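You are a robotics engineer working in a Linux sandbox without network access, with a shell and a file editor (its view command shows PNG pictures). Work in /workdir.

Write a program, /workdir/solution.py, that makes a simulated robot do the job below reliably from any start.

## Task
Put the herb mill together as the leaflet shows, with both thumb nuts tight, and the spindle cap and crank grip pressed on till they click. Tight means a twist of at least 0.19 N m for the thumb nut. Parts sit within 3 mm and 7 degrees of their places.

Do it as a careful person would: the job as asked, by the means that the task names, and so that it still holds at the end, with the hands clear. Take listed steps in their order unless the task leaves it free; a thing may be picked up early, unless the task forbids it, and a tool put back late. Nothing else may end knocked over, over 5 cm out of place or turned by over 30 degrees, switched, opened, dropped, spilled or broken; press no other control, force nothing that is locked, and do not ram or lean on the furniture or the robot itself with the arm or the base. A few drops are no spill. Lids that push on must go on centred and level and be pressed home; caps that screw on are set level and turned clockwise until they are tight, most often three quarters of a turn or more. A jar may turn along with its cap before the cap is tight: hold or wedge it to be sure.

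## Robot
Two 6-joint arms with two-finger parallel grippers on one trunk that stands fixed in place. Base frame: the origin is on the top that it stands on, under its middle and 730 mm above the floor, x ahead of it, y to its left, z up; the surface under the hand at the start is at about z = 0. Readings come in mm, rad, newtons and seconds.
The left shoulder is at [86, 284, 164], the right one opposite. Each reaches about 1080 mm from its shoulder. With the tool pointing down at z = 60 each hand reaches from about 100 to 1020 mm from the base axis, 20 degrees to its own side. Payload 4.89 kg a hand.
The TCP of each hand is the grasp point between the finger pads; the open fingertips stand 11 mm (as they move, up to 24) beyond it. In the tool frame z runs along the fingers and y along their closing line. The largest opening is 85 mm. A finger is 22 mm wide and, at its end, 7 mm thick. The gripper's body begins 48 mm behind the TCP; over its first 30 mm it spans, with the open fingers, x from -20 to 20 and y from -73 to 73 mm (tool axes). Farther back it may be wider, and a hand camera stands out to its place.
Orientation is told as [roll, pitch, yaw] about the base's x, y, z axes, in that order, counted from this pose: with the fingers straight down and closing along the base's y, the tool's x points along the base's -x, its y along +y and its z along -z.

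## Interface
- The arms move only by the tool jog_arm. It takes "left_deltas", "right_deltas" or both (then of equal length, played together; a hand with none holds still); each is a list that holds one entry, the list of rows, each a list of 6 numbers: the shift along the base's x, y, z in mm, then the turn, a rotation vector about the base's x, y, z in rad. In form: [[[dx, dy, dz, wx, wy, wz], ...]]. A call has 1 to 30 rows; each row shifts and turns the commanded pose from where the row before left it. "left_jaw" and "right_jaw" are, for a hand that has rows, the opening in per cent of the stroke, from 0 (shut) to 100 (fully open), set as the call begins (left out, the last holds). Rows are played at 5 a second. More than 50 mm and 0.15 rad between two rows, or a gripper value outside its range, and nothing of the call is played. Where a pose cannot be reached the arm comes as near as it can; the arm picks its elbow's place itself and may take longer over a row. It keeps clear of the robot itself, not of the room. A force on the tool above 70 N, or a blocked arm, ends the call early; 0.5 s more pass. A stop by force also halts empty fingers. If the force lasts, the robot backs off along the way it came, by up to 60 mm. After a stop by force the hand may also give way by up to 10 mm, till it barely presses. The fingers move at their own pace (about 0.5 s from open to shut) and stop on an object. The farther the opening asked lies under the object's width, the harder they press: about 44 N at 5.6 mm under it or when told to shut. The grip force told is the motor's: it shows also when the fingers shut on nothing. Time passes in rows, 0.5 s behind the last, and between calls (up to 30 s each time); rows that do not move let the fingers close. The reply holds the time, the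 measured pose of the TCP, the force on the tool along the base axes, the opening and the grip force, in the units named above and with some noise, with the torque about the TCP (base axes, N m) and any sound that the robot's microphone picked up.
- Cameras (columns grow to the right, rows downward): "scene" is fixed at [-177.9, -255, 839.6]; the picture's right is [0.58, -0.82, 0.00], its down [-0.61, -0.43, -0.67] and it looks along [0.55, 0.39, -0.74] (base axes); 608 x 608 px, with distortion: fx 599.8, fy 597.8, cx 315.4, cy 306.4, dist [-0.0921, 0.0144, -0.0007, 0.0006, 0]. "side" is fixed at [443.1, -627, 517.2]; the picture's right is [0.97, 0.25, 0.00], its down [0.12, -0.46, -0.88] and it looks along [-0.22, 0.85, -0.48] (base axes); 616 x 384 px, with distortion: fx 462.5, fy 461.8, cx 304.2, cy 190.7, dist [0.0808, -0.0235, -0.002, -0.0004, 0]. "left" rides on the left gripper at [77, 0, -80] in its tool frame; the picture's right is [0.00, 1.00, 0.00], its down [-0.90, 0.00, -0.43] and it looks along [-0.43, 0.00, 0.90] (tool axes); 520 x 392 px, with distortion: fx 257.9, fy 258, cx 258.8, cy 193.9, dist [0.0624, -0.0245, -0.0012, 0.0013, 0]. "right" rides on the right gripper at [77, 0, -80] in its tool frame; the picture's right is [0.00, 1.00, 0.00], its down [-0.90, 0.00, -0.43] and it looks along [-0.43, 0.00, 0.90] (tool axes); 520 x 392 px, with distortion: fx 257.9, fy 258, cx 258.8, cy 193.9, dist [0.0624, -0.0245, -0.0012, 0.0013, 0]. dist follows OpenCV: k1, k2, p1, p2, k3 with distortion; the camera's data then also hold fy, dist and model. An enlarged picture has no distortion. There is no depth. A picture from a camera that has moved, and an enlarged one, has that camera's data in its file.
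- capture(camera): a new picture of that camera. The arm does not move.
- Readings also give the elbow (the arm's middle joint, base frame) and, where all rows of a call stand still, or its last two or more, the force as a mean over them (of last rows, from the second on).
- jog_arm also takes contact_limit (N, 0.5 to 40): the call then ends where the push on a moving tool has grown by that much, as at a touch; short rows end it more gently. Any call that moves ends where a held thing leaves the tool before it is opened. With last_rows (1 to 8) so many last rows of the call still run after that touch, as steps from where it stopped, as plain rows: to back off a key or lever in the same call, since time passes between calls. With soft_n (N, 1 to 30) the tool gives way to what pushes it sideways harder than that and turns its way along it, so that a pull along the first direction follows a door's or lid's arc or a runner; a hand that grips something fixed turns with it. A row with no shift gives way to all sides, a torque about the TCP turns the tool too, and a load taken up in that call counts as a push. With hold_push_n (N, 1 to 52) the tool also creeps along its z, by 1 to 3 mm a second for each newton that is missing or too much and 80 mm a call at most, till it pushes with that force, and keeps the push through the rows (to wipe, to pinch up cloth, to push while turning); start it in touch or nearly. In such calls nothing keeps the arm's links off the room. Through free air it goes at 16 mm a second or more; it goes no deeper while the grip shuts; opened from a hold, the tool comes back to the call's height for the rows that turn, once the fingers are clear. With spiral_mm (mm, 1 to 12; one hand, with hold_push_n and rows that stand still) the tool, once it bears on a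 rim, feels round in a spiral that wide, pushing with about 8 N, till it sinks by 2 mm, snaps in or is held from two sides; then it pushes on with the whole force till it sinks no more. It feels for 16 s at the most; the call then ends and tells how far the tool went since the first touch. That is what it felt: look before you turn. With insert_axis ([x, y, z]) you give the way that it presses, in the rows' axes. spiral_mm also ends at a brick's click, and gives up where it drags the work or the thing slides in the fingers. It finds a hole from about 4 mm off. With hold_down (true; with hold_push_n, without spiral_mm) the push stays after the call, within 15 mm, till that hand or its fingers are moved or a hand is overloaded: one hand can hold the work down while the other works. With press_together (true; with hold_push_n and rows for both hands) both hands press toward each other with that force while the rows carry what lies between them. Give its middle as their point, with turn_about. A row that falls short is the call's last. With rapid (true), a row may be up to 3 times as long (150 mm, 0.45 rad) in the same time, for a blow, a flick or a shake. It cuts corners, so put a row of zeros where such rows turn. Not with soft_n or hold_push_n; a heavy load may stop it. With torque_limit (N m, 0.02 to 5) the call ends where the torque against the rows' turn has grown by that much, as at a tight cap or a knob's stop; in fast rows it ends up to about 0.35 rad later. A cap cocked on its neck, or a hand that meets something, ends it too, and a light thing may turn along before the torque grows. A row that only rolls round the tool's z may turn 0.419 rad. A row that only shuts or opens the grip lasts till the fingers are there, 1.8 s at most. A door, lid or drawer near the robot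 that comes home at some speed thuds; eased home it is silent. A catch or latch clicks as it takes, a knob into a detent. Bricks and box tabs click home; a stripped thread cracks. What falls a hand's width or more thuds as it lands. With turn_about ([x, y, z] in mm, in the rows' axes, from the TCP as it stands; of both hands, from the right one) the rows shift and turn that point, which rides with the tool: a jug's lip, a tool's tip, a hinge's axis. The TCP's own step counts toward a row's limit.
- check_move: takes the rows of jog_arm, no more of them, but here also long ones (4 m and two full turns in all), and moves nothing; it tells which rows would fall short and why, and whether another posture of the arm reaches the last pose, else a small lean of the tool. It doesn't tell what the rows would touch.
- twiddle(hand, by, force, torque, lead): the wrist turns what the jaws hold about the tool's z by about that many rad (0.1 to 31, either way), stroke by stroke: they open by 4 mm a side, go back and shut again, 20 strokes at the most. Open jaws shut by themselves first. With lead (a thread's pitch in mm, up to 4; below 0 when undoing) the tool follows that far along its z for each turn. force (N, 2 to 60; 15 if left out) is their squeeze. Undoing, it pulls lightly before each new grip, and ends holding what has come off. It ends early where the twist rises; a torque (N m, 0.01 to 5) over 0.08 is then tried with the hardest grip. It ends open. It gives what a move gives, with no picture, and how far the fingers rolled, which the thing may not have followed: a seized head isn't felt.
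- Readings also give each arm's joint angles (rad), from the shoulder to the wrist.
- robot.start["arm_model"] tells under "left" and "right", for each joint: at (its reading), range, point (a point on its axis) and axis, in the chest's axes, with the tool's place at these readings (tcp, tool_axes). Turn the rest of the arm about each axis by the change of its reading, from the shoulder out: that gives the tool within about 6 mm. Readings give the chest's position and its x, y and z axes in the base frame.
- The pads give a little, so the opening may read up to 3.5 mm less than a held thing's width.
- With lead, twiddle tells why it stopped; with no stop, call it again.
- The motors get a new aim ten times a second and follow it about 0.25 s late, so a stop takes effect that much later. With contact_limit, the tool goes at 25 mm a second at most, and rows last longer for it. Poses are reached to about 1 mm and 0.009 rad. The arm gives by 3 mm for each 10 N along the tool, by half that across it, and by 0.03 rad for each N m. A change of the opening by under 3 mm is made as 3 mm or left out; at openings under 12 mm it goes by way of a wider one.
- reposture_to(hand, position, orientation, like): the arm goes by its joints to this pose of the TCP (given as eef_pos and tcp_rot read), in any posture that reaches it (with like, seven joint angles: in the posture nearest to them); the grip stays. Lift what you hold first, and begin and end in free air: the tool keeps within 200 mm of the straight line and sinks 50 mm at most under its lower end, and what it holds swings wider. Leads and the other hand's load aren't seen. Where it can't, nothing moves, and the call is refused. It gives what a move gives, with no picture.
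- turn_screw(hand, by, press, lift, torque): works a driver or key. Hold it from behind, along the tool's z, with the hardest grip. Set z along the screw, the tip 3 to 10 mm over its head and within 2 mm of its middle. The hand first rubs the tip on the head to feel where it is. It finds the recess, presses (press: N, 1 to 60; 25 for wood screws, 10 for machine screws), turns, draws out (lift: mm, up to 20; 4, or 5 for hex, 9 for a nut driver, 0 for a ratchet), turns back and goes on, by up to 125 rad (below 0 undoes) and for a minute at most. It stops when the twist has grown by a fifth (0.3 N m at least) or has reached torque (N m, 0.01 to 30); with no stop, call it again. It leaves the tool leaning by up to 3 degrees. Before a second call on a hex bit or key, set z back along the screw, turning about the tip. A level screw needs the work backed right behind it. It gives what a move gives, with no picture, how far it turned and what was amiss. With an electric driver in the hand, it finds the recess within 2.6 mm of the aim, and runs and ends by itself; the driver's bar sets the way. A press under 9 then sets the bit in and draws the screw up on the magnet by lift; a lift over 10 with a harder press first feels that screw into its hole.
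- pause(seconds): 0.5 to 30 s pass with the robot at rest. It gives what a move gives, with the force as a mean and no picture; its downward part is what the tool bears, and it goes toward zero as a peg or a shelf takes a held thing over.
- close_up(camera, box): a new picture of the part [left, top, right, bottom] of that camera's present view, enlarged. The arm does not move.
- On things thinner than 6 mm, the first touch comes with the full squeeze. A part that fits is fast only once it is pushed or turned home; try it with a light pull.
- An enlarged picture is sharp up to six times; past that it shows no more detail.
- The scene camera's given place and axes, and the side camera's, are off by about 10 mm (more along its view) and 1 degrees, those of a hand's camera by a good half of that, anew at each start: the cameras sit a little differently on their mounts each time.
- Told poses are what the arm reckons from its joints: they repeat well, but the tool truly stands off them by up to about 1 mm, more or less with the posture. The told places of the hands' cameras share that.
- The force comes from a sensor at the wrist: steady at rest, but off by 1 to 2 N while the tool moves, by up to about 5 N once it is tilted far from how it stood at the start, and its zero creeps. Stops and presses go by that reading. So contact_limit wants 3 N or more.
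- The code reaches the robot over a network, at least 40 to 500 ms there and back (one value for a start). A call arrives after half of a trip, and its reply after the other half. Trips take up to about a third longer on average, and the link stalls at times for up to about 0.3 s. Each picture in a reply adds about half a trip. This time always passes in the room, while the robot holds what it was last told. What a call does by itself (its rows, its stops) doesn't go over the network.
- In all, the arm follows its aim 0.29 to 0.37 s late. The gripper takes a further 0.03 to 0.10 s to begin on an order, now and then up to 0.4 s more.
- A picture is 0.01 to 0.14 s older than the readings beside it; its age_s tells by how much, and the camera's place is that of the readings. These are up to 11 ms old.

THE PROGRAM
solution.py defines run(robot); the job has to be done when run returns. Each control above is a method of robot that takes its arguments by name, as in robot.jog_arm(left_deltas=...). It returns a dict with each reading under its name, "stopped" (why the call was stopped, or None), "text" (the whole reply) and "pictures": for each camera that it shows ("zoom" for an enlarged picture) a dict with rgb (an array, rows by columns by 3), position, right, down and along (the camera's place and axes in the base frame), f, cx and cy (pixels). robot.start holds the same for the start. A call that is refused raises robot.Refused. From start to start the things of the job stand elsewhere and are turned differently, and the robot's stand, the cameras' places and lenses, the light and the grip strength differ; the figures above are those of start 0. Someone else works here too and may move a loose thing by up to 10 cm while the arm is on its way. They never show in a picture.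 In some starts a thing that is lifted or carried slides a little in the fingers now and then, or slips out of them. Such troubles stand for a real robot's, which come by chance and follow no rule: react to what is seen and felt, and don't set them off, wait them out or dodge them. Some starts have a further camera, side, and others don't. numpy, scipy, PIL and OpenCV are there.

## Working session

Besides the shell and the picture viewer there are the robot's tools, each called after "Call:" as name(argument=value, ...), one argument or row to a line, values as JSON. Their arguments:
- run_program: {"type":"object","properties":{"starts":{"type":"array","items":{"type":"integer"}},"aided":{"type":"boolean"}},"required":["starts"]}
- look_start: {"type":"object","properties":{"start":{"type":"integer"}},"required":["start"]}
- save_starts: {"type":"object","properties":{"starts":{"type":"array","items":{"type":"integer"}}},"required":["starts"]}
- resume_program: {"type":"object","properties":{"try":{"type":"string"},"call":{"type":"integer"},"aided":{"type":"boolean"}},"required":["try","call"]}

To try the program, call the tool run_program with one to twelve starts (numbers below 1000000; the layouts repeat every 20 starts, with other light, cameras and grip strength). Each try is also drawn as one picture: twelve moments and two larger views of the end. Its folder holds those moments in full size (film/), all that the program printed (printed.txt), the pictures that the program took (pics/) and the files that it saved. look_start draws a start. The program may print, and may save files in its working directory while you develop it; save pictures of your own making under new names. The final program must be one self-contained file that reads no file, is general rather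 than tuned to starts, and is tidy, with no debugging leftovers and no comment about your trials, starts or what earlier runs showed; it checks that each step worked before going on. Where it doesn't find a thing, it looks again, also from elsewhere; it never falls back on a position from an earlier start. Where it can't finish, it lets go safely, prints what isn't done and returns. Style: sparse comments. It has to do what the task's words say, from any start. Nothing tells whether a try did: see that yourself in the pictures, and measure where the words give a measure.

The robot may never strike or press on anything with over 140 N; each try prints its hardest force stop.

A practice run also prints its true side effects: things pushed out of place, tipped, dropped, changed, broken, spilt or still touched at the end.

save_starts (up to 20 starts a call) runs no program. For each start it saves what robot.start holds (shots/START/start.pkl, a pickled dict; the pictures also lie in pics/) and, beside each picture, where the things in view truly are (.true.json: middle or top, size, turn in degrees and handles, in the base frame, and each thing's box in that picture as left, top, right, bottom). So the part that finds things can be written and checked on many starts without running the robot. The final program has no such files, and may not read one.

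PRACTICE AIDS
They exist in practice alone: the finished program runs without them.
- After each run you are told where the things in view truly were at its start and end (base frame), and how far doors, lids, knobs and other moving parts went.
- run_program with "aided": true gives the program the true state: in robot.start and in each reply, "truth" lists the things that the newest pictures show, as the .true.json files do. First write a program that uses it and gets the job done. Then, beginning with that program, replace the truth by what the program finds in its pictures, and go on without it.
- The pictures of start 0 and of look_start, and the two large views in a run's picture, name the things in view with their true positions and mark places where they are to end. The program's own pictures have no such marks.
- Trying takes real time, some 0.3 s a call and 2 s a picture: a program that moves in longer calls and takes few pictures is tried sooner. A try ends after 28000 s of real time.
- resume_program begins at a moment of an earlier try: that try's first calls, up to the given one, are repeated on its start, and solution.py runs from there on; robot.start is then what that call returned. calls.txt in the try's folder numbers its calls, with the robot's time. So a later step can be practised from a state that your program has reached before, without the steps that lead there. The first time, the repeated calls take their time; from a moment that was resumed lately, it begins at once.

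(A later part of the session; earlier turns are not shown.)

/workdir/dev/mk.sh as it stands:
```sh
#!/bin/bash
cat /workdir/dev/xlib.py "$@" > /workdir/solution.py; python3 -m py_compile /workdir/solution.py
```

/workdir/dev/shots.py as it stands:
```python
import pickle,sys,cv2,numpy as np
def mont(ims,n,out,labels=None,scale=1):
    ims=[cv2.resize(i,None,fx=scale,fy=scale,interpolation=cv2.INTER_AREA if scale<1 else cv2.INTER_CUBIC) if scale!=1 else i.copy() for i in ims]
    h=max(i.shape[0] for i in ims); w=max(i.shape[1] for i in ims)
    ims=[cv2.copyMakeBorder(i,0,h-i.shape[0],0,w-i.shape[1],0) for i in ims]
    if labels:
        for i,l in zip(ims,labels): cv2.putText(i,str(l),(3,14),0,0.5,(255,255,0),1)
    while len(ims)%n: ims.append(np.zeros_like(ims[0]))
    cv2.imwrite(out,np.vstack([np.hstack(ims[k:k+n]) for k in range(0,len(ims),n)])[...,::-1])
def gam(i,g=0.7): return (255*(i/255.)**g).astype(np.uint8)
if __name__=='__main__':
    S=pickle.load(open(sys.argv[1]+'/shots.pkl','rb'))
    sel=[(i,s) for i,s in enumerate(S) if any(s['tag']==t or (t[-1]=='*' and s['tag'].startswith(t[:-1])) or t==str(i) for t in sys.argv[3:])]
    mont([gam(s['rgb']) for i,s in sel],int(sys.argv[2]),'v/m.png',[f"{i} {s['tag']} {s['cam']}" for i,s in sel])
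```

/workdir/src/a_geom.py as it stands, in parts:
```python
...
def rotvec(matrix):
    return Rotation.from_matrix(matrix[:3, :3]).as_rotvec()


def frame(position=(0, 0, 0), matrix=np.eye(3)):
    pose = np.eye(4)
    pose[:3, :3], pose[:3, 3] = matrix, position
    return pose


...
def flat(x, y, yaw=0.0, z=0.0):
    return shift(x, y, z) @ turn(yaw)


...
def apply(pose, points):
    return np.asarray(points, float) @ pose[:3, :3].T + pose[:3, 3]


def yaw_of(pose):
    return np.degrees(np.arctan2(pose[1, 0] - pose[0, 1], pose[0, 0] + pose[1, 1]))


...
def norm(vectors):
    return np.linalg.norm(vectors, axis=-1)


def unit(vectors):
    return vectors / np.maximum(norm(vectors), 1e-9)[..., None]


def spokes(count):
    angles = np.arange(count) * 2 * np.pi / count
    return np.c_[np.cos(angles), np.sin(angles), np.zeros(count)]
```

View /workdir/v/m.png

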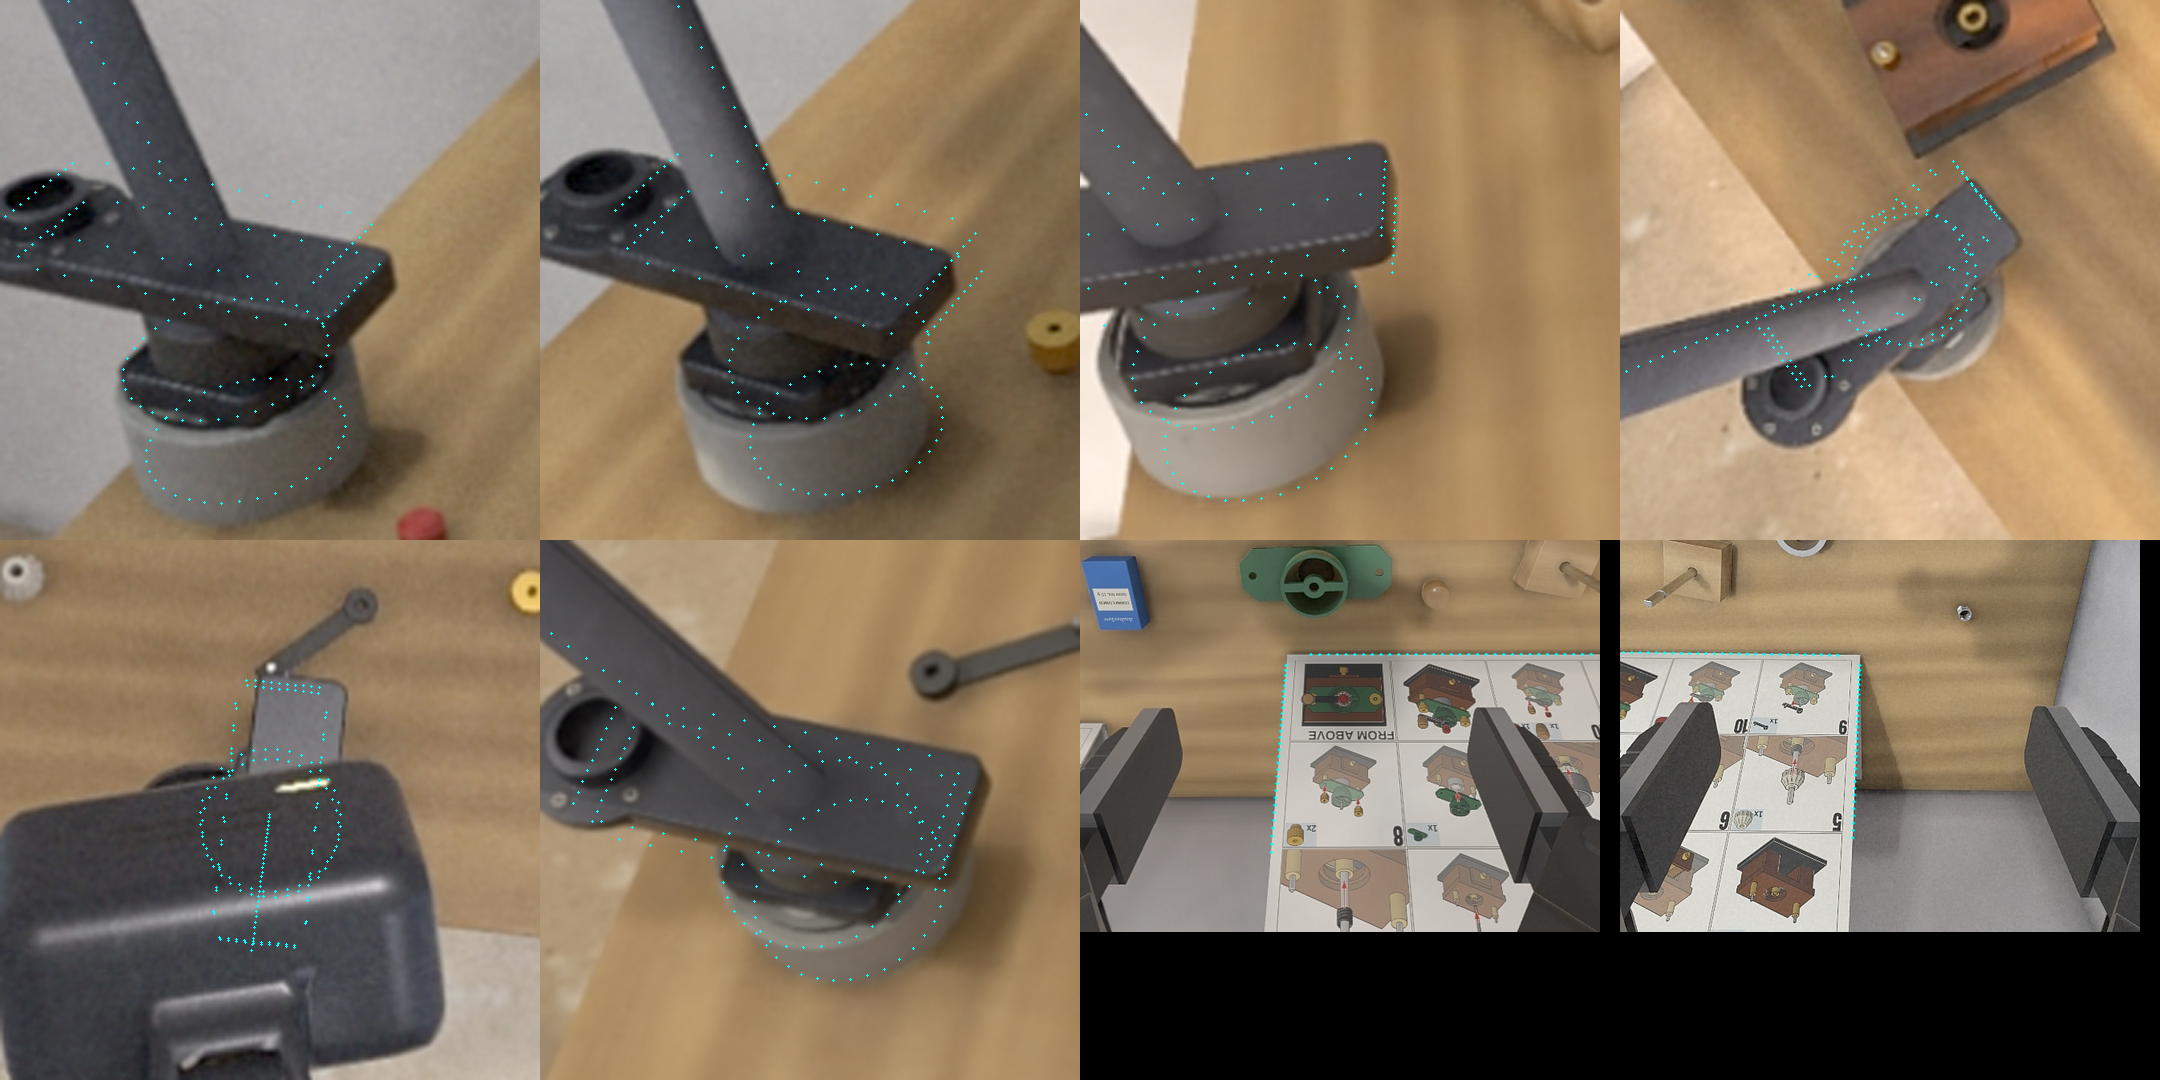

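```bash
cd /workdir
cat > src/b_shapes.py <<'E'
# ---------------------------------------------------------------- what things look like


class Shape:
    """A thing's visible edges, and the convex solids that hide edges and that the arms avoid."""

    def __init__(self, spacing=2.0):
        self.spacing = spacing
        self.points, self.tangents = np.zeros((0, 3)), np.zeros((0, 3))
        self.solids, self.cones, self.blocks = [], [], []

    def add(self, points, tangents):
        self.points = np.r_[self.points, points]
        self.tangents = np.r_[self.tangents, np.broadcast_to(tangents, points.shape)]
        return self

    def line(self, start, end, least=3):
        start, end = np.array(start, float), np.array(end, float)
        count = max(least, int(norm(end - start) / self.spacing))
        share = 0.04 + 0.92 * (np.arange(count)[:, None] + 0.5) / count
        return self.add(start + share * (end - start), unit(end - start))

    def polygon(self, corners, z):
        for start, end in zip(corners, corners[1:] + corners[:1]):
            self.line((*start, z), (*end, z))
        return self

    def rectangle(self, half_x, y0, y1, z):
        return self.polygon([(-half_x, y0), (half_x, y0), (half_x, y1), (-half_x, y1)], z)

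    def circle(self, radius, z, x=0.0):
        out = spokes(max(17, int(2 * np.pi * radius / self.spacing)))
        return self.add(out * radius + (x, 0, z), np.cross(EZ, out))

    def box(self, xs, ys, zs):
        low, high = np.sort(np.array([xs, ys, zs], float)).T
        self.solids.append((np.r_[np.eye(3), -np.eye(3)], np.r_[high, -low]))
        self.blocks.append([*(low + high) / 2, *(high - low) / 2, 0.0])
        return self

    def lathe(self, profile, x=0.0):
        """A turned body from (radius, height) pairs; its outline depends on the point of view."""
        out = spokes(20)
        for (r0, z0), (r1, z1) in zip(profile, profile[1:]):
            normals = unit(out - (r1 - r0) / (z1 - z0) * EZ)
            offsets = np.sum(normals * (out * r0 * 0.988 + (x, 0, z0)), 1)
            self.solids.append((np.r_[normals, [EZ, -EZ]], np.r_[offsets, z1 + 0.2, 0.2 - z0]))
            self.cones.append((x, r0, z0, r1, z1))
            self.blocks.append([x, 0, (z0 + z1) / 2, 0, 0, (z1 - z0) / 2, max(r0, r1)])
        return self

    def hides(self, points, eye):
        hidden = np.zeros(len(points), bool)
        for normals, offsets in self.solids:
            rate = (eye - points) @ normals.T
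            cut = (offsets - 0.35 - points @ normals.T) / np.where(rate == 0, 1e-12, rate)
            enter = np.where(rate < 0, cut, 0).max(1).clip(0)
            hidden |= enter < np.where(rate >= 0, cut, 1).min(1).clip(None, 1)
        return hidden

    def outline(self, eye):
        """Points and directions of the edges that can be seen from the eye."""
        edges = Shape(self.spacing).add(self.points, self.tangents)
        for x, r0, z0, r1, z1 in self.cones:
            dx, dy, dz = eye - (x, 0, z0)
            cosine = (r0 + (r1 - r0) / (z1 - z0) * dz) / max(np.hypot(dx, dy), 1e-6)
            if abs(cosine) < 0.85:
                for angle in np.arctan2(dy, dx) + np.array([-1, 1]) * np.arccos(cosine):
                    out = np.array([np.cos(angle), np.sin(angle), 0])
                    edges.line(out * r0 + (x, 0, z0), out * r1 + (x, 0, z1), 1)
        seen = ~self.hides(edges.points, eye)
        return edges.points[seen], edges.tangents[seen]

    def balls(self):
        """Spheres (x, y, z, radius) that roughly fill the shape."""
        balls = []
        for *centre, hx, hy, hz, radius in self.blocks:
            half = np.array([hx + radius, hy + radius, hz])
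            size = np.clip(half.min(), 3.0, 9.0)
            reach = np.maximum(half - size, 0)
            axes = [np.linspace(-r, r, int(np.ceil(r / 9)) + 1) for r in reach]
            grid = np.stack(np.meshgrid(*axes), -1).reshape(-1, 3)
            if radius:
                grid[:, :2] *= np.minimum(1, reach[0] / np.maximum(norm(grid[:, :2]), 1e-9))[:, None]
            balls.append(np.c_[grid + centre, np.full(len(grid), size)])
        return np.concatenate(balls)


STUD_X, STUD_TOP, PIN_X, PIN_TOP = 62.0, 104.0, 70.2, 19.0
BUSH_TOP, FRONT_Y, FLOOR_Z = 66.2, -44.8, 8.0
SPINDLE_LENGTH, SPINDLE_SHOULDER, SPINDLE_IN_STAND = 109.0, 88.2, 4.0
PAD_LENGTH = 37.6


def fingertip(opening):
    """How far the fingertips stand beyond the TCP."""
    return np.sqrt(57.0 ** 2 - (opening / 2 - 6) ** 2) - 32.8


def pads_shape(opening):
    shape, tip = Shape(1.6), fingertip(opening)
    root = tip - PAD_LENGTH
    for side in (-1, 1):
        face, inner, outer = side * (opening / 2 + np.array([0, 1.57, 6.62]))
        shape.line((-11.02, face, root), (-11.02, face, tip - 4.8)).line((-6.2, face, tip), (6.2, face, tip), 10)
        shape.line((11.02, inner, root), (11.02, inner, tip - 4.8))
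        shape.line((11.02, outer, root), (11.02, outer, tip - 4.8))
        shape.line((11.02, inner, root), (11.02, outer, root), 7).line((11.02, face, root), (-11.02, face, root), 6)
        shape.line((9.42, face, tip - 1.23), (9.42, outer, tip - 1.23), 7)
    return shape


def fingers_shape(opening):
    shape, tip = Shape(), fingertip(opening)
    for side in (-1, 1):
        face = side * (opening / 2 - 0.3)
        shape.box((-11.8, 11.8), (face, face + side * 8), (tip - PAD_LENGTH, tip + 0.3))
        shape.box((-9, 9), (face, face + side * 16), (tip - PAD_LENGTH, tip - 3))
        shape.box((-19, 19), (face + side, face + side * 45), (-90, tip - PAD_LENGTH - 1))
    return shape


def housing_shape():
    shape = Shape(4.0).rectangle(75, -47, 47, 66).rectangle(80, -80, 55, 0).rectangle(79.8, -79.8, 54.8, 7.7)
    shape.box((-80, 80), (-80, 55), (0, FLOOR_Z)).box((-70, 70), (-44.7, 44.7), (0, 52))
    shape.box((-75, 75), (-47, 47), (52, 66))
    shape.spacing = 2.0
    shape.circle(25.65, 66).circle(9.03, BUSH_TOP).circle(5.5, BUSH_TOP)
    for x in (-STUD_X, STUD_X):
        shape.circle(7.5, 90.1, x).lathe([(7.5, 66), (7.5, 90.1)], x).lathe([(3, 90.1), (3, STUD_TOP)], x)
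    return shape


def drawer_shape():
    shape = Shape(3.0).rectangle(27.7, 0.6, 79, 31).rectangle(24.2, 3.9, 75.7, 31)
    shape.spacing = 2.0
    shape.rectangle(29.8, -7.4, 0, 38).rectangle(29.8, -7.4, 0, 0)
    for x in (-8, 8):
        shape.line((x, -25, 19), (x, -13.5, 19))
    shape.box((-27.7, 27.7), (0, 79), (0, 31)).box((-29.8, 29.8), (-7.4, 0), (0, 38))
    return shape.box((-6, 6), (-26, -7.4), (13, 25))


def spindle_shape():
    shape = Shape(3.0).lathe([(4, 0), (4, SPINDLE_SHOULDER)]).circle(4, SPINDLE_SHOULDER)
    shape.spacing = 0.7
    shape.rectangle(2.5, -2.5, 2.5, SPINDLE_LENGTH)
    return shape.box((-2.6, 2.6), (-2.6, 2.6), (SPINDLE_SHOULDER, SPINDLE_LENGTH))


def stand_shape():
    shape = Shape(2.5).rectangle(27.3, -27.3, 27.3, 30).rectangle(27.4, -27.4, 27.4, 0).circle(4.8, 30)
    return shape.box((-27.4, 27.4), (-27.4, 27.4), (0, 30))


def hopper_shape():
    corners = [(74, -13), (74, 13), (60.2, 26.9), (-60.2, 26.9)]
    corners += [(-x, -y) for x, y in corners]
    shape = Shape(4.0).polygon(corners, 3.5).polygon(corners, 0)
    shape.box((-60, 60), (-26.9, 26.9), (0, 3.5)).box((-74, 74), (-13, 13), (0, 3.5))
    shape.spacing = 2.0
    shape.lathe([(21, 3.5), (30, 26), (30, 42)])
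    for radius in (30, 26.95, 10.05, 4.65):
        shape.circle(radius, 42)
    for side in (-1, 1):
        shape.circle(4.1, 3.5, side * STUD_X)
        shape.line((side * 10, 4, 42), (side * 26, 4, 42)).line((side * 10, -4, 42), (side * 26, -4, 42))
    return shape


def crank_shape():
    bar = [(10, -6.8), (79, -6.8), (79, 6.8), (10, 6.8)]
    shape = Shape(2.5).polygon(bar, 4.8).polygon(bar, 0).box((9, 79), (-6.8, 6.8), (0, 4.8))
    shape.spacing = 1.5
    shape.circle(10.75, 11.9).circle(10.75, 0).lathe([(10.75, 0), (10.75, 11.9)]).rectangle(3.3, -3.3, 3.3, 11.9)
    return shape.lathe([(3, 4.8), (3, PIN_TOP - 1)], PIN_X).circle(2.05, PIN_TOP, PIN_X)


def turned(profile, rims, spacing=1.5):
    shape = Shape(spacing).lathe(profile)
    for radius, z in rims:
        shape.circle(radius, z)
    return shape


SHAPES = {
    "housing": housing_shape(),
    "drawer": drawer_shape(),
    "stand": stand_shape(),
    "spindle": spindle_shape(),
    "spring": turned([(7.4, 1), (7.4, 11)], [(7.4, 10.5), (5.4, 10.5), (7.4, 1)], 1.0),
    "cone": turned([(15.6, 0), (15.6, 8), (8.7, 20)], [(15.6, 0), (8.7, 20), (4.25, 20)], 1.0),
    "ring": turned([(25, 0), (25, 30)], [(25, 30), (19.45, 30), (25, 0)], 2.0),
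    "hopper": hopper_shape(),
    "nut": turned([(9, 0), (9, 7.5), (12.3, 7.9), (12.3, 22)], [(12.3, 22), (3.45, 22), (12.3, 7.9)], 1.2),
    "crank": crank_shape(),
    "cap": turned([(10, 0), (10, 12), (7.5, 15)], [(10, 0), (10, 12), (7.5, 15)], 1.2),
    "grip": turned([(9.5, 0), (12, 10), (13, 24), (11, 31)], [(9.5, 0), (13, 24), (11, 31)]),
}


E
cat > src/c_vision.py <<'E'
# ---------------------------------------------------------------- fitting shapes to pictures


class View:
    """An undistorted picture, its camera's pose, and the things that may block its sight."""

    def __init__(self, picture, pose, blockers=()):
        self.rgb, self.pose, self.blockers = picture["rgb"], pose, list(blockers)
        self.focal, self.centre = picture["f"], np.array([picture["cx"], picture["cy"]])
        self.size = np.array(self.rgb.shape[1::-1])
        self.image = cv2.GaussianBlur(self.rgb.astype(np.float32), (0, 0), 0.9)
        self.field, self.grain = edge_field(self.image)
        self.blurred = {0: self.field}

    def pixels(self, points):
        local = apply(inv(self.pose), points)
        return local[..., :2] / np.maximum(local[..., 2:], 1.0) * self.focal + self.centre

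    def inside(self, pixels, border=3):
        return np.all((pixels > border) & (pixels < self.size - 1 - border), -1)

    def blocked(self, points):
        hidden = np.zeros(len(points), bool)
        for pose, shape in self.blockers:
            hidden |= shape.hides(apply(inv(pose), points), apply(inv(pose), self.pose[:3, 3]))
        return hidden

    def edges(self, shape, pose):
        points, tangents = shape.outline(apply(inv(pose), self.pose[:3, 3]))
        placed = apply(pose, points)
        seen = self.inside(self.pixels(placed)) & ~self.blocked(placed)
        return points[seen], tangents[seen]

    def trace(self, points, tangents, poses):
        """Pixels and edge directions for a stack of poses."""
        local = inv(self.pose) @ poses
        at = points @ local[..., :3, :3].swapaxes(-1, -2) + local[..., None, :3, 3]
        along = tangents @ local[..., :3, :3].swapaxes(-1, -2)
        ray = at[..., :2] / np.maximum(at[..., 2:], 1.0)
        return ray * self.focal + self.centre, unit(along[..., :2] - ray * along[..., 2:])

    def agreement(self, points, tangents, poses, blur=0):
        """Per pose and point: 1 where the picture has an edge that runs the same way."""
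        if blur not in self.blurred:
            self.blurred[blur] = cv2.GaussianBlur(self.field, (0, 0), blur)
        pixels, along = self.trace(points, tangents, poses)
        at = np.clip(np.rint(pixels), 0, self.size - 1).astype(int)
        field = self.blurred[blur][at[..., 1], at[..., 0]]
        ax, ay = along[..., 0], along[..., 1]
        return (field[..., 0] * (ay * ay - ax * ax) - field[..., 1] * 2 * ax * ay) * self.inside(pixels)

    def nearest_edges(self, points, tangents, pose, reach):
        """Lines (normal, offset) of the picture's edges next to the points, and which were found."""
        pixels, along = self.trace(points, tangents, pose)
        normals = np.c_[-along[:, 1], along[:, 0]]
        steps = np.arange(-reach - 1.0, reach + 1.1, 0.5)
        profile = 0.0
        for aside in (-1.5, 0.0, 1.5):
            at = (pixels + aside * along)[:, None] + normals[:, None] * steps[:, None]
            profile += cv2.remap(self.image, at.astype(np.float32), None, cv2.INTER_LINEAR,
                                 borderMode=cv2.BORDER_REPLICATE) / 3
        slope = norm(profile[:, 2:] - profile[:, :-2])
        before, peak, after, steps = slope[:, :-2], slope[:, 1:-1], slope[:, 2:], steps[2:-2]
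        merit = np.sqrt(peak) * np.exp(-(steps / reach) ** 2)
        merit *= (peak >= after) & (peak > before) & (peak > 0.8 * self.grain)
        best = np.arange(len(points)), merit.argmax(1)
        bend = np.minimum(before[best] - 2 * peak[best] + after[best], -1e-6)
        offsets = steps[best[1]] + 0.25 * (before[best] - after[best]) / bend
        return normals, np.sum(pixels * normals, 1) + offsets, merit[best] > 0


def edge_field(image):
    """Edge direction as a doubled angle, with a length that saturates above the picture's grain."""
    gx, gy = (cv2.Sobel(image, cv2.CV_32F, *order, scale=1 / 8) for order in ((1, 0), (0, 1)))
    xx, yy, xy = (gx * gx).sum(2), (gy * gy).sum(2), (gx * gy).sum(2)
    grain = max(2.2 * float(np.sqrt(np.percentile((xx + yy)[::3, ::3], 35))), 1.5)
    return np.dstack([xx - yy, 2 * xy]) / (xx + yy + grain ** 2)[..., None], grain


def nudged(pose, sixes, pivot):
    moves = np.tile(np.eye(4), (len(sixes), 1, 1))
    moves[:, :3, :3] = rot(np.radians(sixes[:, 3:]))
    moves[:, :3, 3] = sixes[:, :3] + pivot - moves[:, :3, :3] @ pivot
    return pose @ moves


def search(shape, views, guess, spans, pivot):
    """Coarse-to-fine search for the best-matching poses within the spans (mm and degrees)."""
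    sights = [(view, *view.edges(shape, guess)) for view in views]
    sights = [(view, p[::1 + len(p) // 260], t[::1 + len(p) // 260]) for view, p, t in sights if len(p)]
    if not sights:
        return np.zeros((1, 6))
    probes = nudged(guess, np.r_[np.zeros((1, 6)), np.eye(6)], pivot)
    traces = [view.trace(p, t, probes)[0] for view, p, t in sights]
    gain = np.max([norm(trace[1:] - trace[0]).mean(1) for trace in traces], 0) + 1e-6
    cell = 2
    while np.prod(2 * np.rint(spans * gain / cell) + 1) > 5000:
        cell *= 2
    counts = np.rint(spans * gain / cell)
    grid = np.stack(np.meshgrid(*[np.arange(-n, n + 1) for n in counts]), -1).reshape(-1, 6) * cell / gain
    around = np.stack(np.meshgrid(*[[-1, 0, 1] if span else [0] for span in spans]), -1).reshape(-1, 6)
    while True:
        poses = nudged(guess, grid, pivot)
        score = sum(view.agreement(p, t, poses, 0.55 * cell if cell > 1 else 0).sum(1) for view, p, t in sights)
        best = []
        for index in np.argsort(-score)[:400]:
            if all(np.abs((grid[index] - other) * gain).max() > 1.5 * cell for other in best):
                best.append(grid[index])
                if len(best) == (3 if cell == 1 else min(24, 2500 // len(around))):
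                    break
        if cell == 1:
            return np.array(best)
        cell //= 2
        grid = (np.array(best)[:, None] + around * cell / gain).reshape(-1, 6)
        grid = grid[np.all(np.abs(grid) <= spans + 2 * cell / gain, 1)]


def refine(shape, views, guess, six, sigmas, pivot):
    """Robust least squares on the nearest edges; sigmas say how far each freedom may stray."""
    free = np.flatnonzero(sigmas)
    six = six.copy()
    for reach in (3.0, 2.5, 2.0, 2.0):
        pose, sights = nudged(guess, six[None], pivot)[0], []
        for view in views:
            points, tangents = view.edges(shape, pose)
            if len(points):
                normals, offsets, found = view.nearest_edges(points, tangents, pose, reach)
                sights.append((view, points[found], tangents[found], normals[found], offsets[found]))
        for _ in range(3 if sights else 0):
            poses = nudged(guess, np.r_[[six], six + 0.01 * np.eye(6)[free]], pivot)
            errors = np.hstack([np.sum(view.trace(p, t, poses)[0] * n, -1) - d for view, p, t, n, d in sights])
            slopes, weights = (errors[1:] - errors[0]) / 0.01, 0.3 / (1 + (errors[0] * 3 / reach) ** 2)
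            prior = sigmas[free] ** -2.0
            six[free] -= np.linalg.solve((slopes * weights) @ slopes.T + np.diag(prior),
                                         (slopes * weights) @ errors[0] + prior * six[free])
    return nudged(guess, six[None], pivot)[0]


def match(shape, views, pose):
    """How well the pictures bear out the shape at this pose: about 0 for not at all, 1 at best."""
    scores = np.concatenate([view.agreement(*view.edges(shape, pose), pose) for view in views])
    return float(scores.sum() / max(len(scores), 25))


def locate(shape, views, guess, spans, sigmas=None, pivot=(0, 0, 0)):
    spans, pivot = np.array(spans, float), np.array(pivot, float)
    sigmas = spans if sigmas is None else np.array(sigmas, float)
    poses = [refine(shape, views, guess, six, sigmas, pivot) for six in search(shape, views, guess, spans, pivot)]
    scores = [match(shape, views, pose) for pose in poses]
    return poses[int(np.argmax(scores))], max(scores)


E
cat > dev/lib.py <<'E'
import glob,pickle,sys,json,time
sys.path.insert(0,'/workdir/dev')
from shots import mont,gam
exec(''.join(open(f).read() for f in sorted(glob.glob('/workdir/src/*.py'))))
np.set_printoptions(suppress=True,precision=2,linewidth=200)
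def overlay(view,items,scale=1):
    im=cv2.resize(gam(view.rgb),None,fx=scale,fy=scale,interpolation=cv2.INTER_CUBIC)
    for shape,pose in items:
        p,t=view.edges(shape,pose)
        if not len(p): continue
        for u,a in zip(view.trace(p,t,pose)[0],view.agreement(p,t,pose)):
            cv2.circle(im,tuple(np.round(((u+.5)*scale-.5)*16).astype(int)),12,(0,255,255) if a>.3 else (255,0,255),-1,cv2.LINE_AA,4)
    return im
E
cat > dev/t1.py <<'E'
from lib import *
S=pickle.load(open('runs/004_start2/shots.pkl','rb'))
a=np.arctan2(.4307,.9025)
MOUNT=frame([77,0,-80],np.c_[[0,1,0],[-np.cos(a),0,-np.sin(a)],[-np.sin(a),0,np.cos(a)]])
def told(p): return frame(p['position'],Rotation.from_matrix(np.c_[p['right'],p['down'],p['along']]).as_matrix())
C={}
for i in (1,9,55,59):
    t=time.time();v=View(S[i],MOUNT)
    P,q=locate(pads_shape(85.2),[v],np.eye(4),[12,12,12,0,0,0],[12,12,12,2,2,2]);c=inv(MOUNT)@inv(P)@MOUNT;C[S[i]['cam']]=c
    print(i,c[:3,3],np.degrees(rotvec(c)),q,v.grain,time.time()-t)
G={'housing':('housing',flat(267,119,27)),'hopper':('hopper',flat(442,-77,92)),'thumb nut2':('nut',flat(377,-96)),'cone burr':('cone',flat(293,-54)),'crank grip':('grip',flat(457,38)),'crank':('crank',flat(150.5,-145.5,85)),'catch drawer':('drawer',flat(287,367,-116)),'ring burr':('ring',flat(386,256)),'spindle':('stand',flat(428,148,-101)),'burr spring':('spring',flat(478,423))}
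rng=np.random.default_rng(0)
for p in S:
    if p['tag'] in G and not(p['tag']=='housing' and rng.random()<.7):
        n,g=G[p['tag']];v=View(p,told(p)@C[p['cam']]);t=time.time()
        yaw=8 if n in('housing','hopper','crank','drawer','stand') else 0
        P,q=locate(SHAPES[n],[v],g@flat(*rng.uniform(-6,6,2),rng.uniform(-.6,.6)*yaw),[9,9,0,0,0,yaw])
        print(n,P[:2,3],round(yaw_of(P),2),round(q,2),round(v.grain,1),round(time.time()-t,2))
E
python3 dev/t1.py
```

```text
1 [ 4.05  0.81 -2.68] [0.27 0.13 0.08] 0.9756693032558583 1.94029620885849 0.19285368919372559
9 [ 4.08  0.61 -3.02] [0.19 0.12 0.08] 0.9727363216643836 1.9126763820648194 0.15317058563232422
55 [1.4  2.89 4.67] [ 0.15  0.02 -0.66] 0.9297521244246 3.6302637815475465 0.1422867774963379
59 [1.41 2.92 4.69] [ 0.17  0.02 -0.66] 0.9209513382558805 3.5331125497817997 0.13635706901550293
housing [267.74 119.94] 26.8 0.89 2.2 0.19
housing [267.77 119.29] 27.0 0.86 2.2 0.25
housing [267.82 119.68] 27.17 0.85 2.1 0.15
hopper [442.64 -76.8 ] 91.48 0.92 1.5 0.12
hopper [442.65 -77.11] 91.55 0.89 1.6 0.11
hopper [442.43 -76.61] 91.52 0.91 1.5 0.09
hopper [442.48 -76.59] 91.6 0.89 1.5 0.11
nut [377.29 -95.65] 0.0 0.87 1.5 0.06
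nut [377.14 -95.52] 0.0 0.85 1.5 0.08
nut [377.05 -95.59] 0.0 0.85 1.5 0.08
nut [377.13 -95.68] 0.0 0.76 1.5 0.1
cone [293.76 -54.47] 0.0 0.63 1.5 0.08
cone [293.13 -54.79] 0.0 0.7 1.5 0.07
cone [293.57 -54.22] 0.0 0.72 1.5 0.07
cone [293.23 -54.38] 0.0 0.71 1.5 0.08
grip [457.77  38.67] 0.0 0.95 1.5 0.06
grip [455.63  38.72] 0.0 0.63 1.5 0.07
grip [457.24  36.96] 0.0 0.67 1.5 0.06
grip [457.19  38.23] 0.0 0.7 1.5 0.07
crank [ 150.63 -145.32] 85.03 0.92 1.5 0.29
crank [ 150.36 -145.42] 85.12 0.91 1.5 0.15
crank [ 150.62 -144.96] 84.99 0.86 1.5 0.19
crank [ 149.82 -145.53] 84.85 0.86 1.5 0.21
housing [267.68 118.33] 26.98 0.87 3.3 0.18
housing [268.24 118.41] 27.07 0.88 3.6 0.18
housing [267.85 118.12] 27.02 0.82 3.5 0.21
housing [267.62 118.86] 27.32 0.85 3.9 0.16
drawer [287.12 366.79] -115.85 0.86 3.1 0.18
drawer [287.42 366.8 ] -115.75 0.7 3.1 0.19
drawer [287.46 366.63] -115.74 0.91 3.1 0.16
drawer [287.4  366.65] -115.71 0.88 3.1 0.16
drawer [287.21 366.74] -115.87 0.81 3.0 0.16
ring [386.18 256.81] 0.0 0.99 2.7 0.09
ring [386.28 256.61] 0.0 0.99 2.8 0.08
ring [385.97 256.2 ] 0.0 0.85 2.8 0.12
ring [386.02 256.41] 0.0 0.86 2.8 0.11
ring [386.04 256.7 ] 0.0 0.82 2.8 0.13
stand [427.4  148.52] -100.46 0.88 3.0 0.06
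stand [427.82 148.18] -100.48 0.93 3.1 0.06
stand [427.93 148.18] -100.55 0.85 3.2 0.08
stand [427.53 148.17] -100.53 0.83 3.2 0.07
stand [427.43 148.66] -100.56 0.75 3.1 0.07
spring [479.08 424.1 ] 0.0 0.7 2.7 0.06
spring [478.85 424.35] 0.0 0.72 2.6 0.06
spring [479.02 423.15] 0.0 0.62 2.7 0.06
spring [477.91 422.13] 0.0 0.7 2.6 0.06
```

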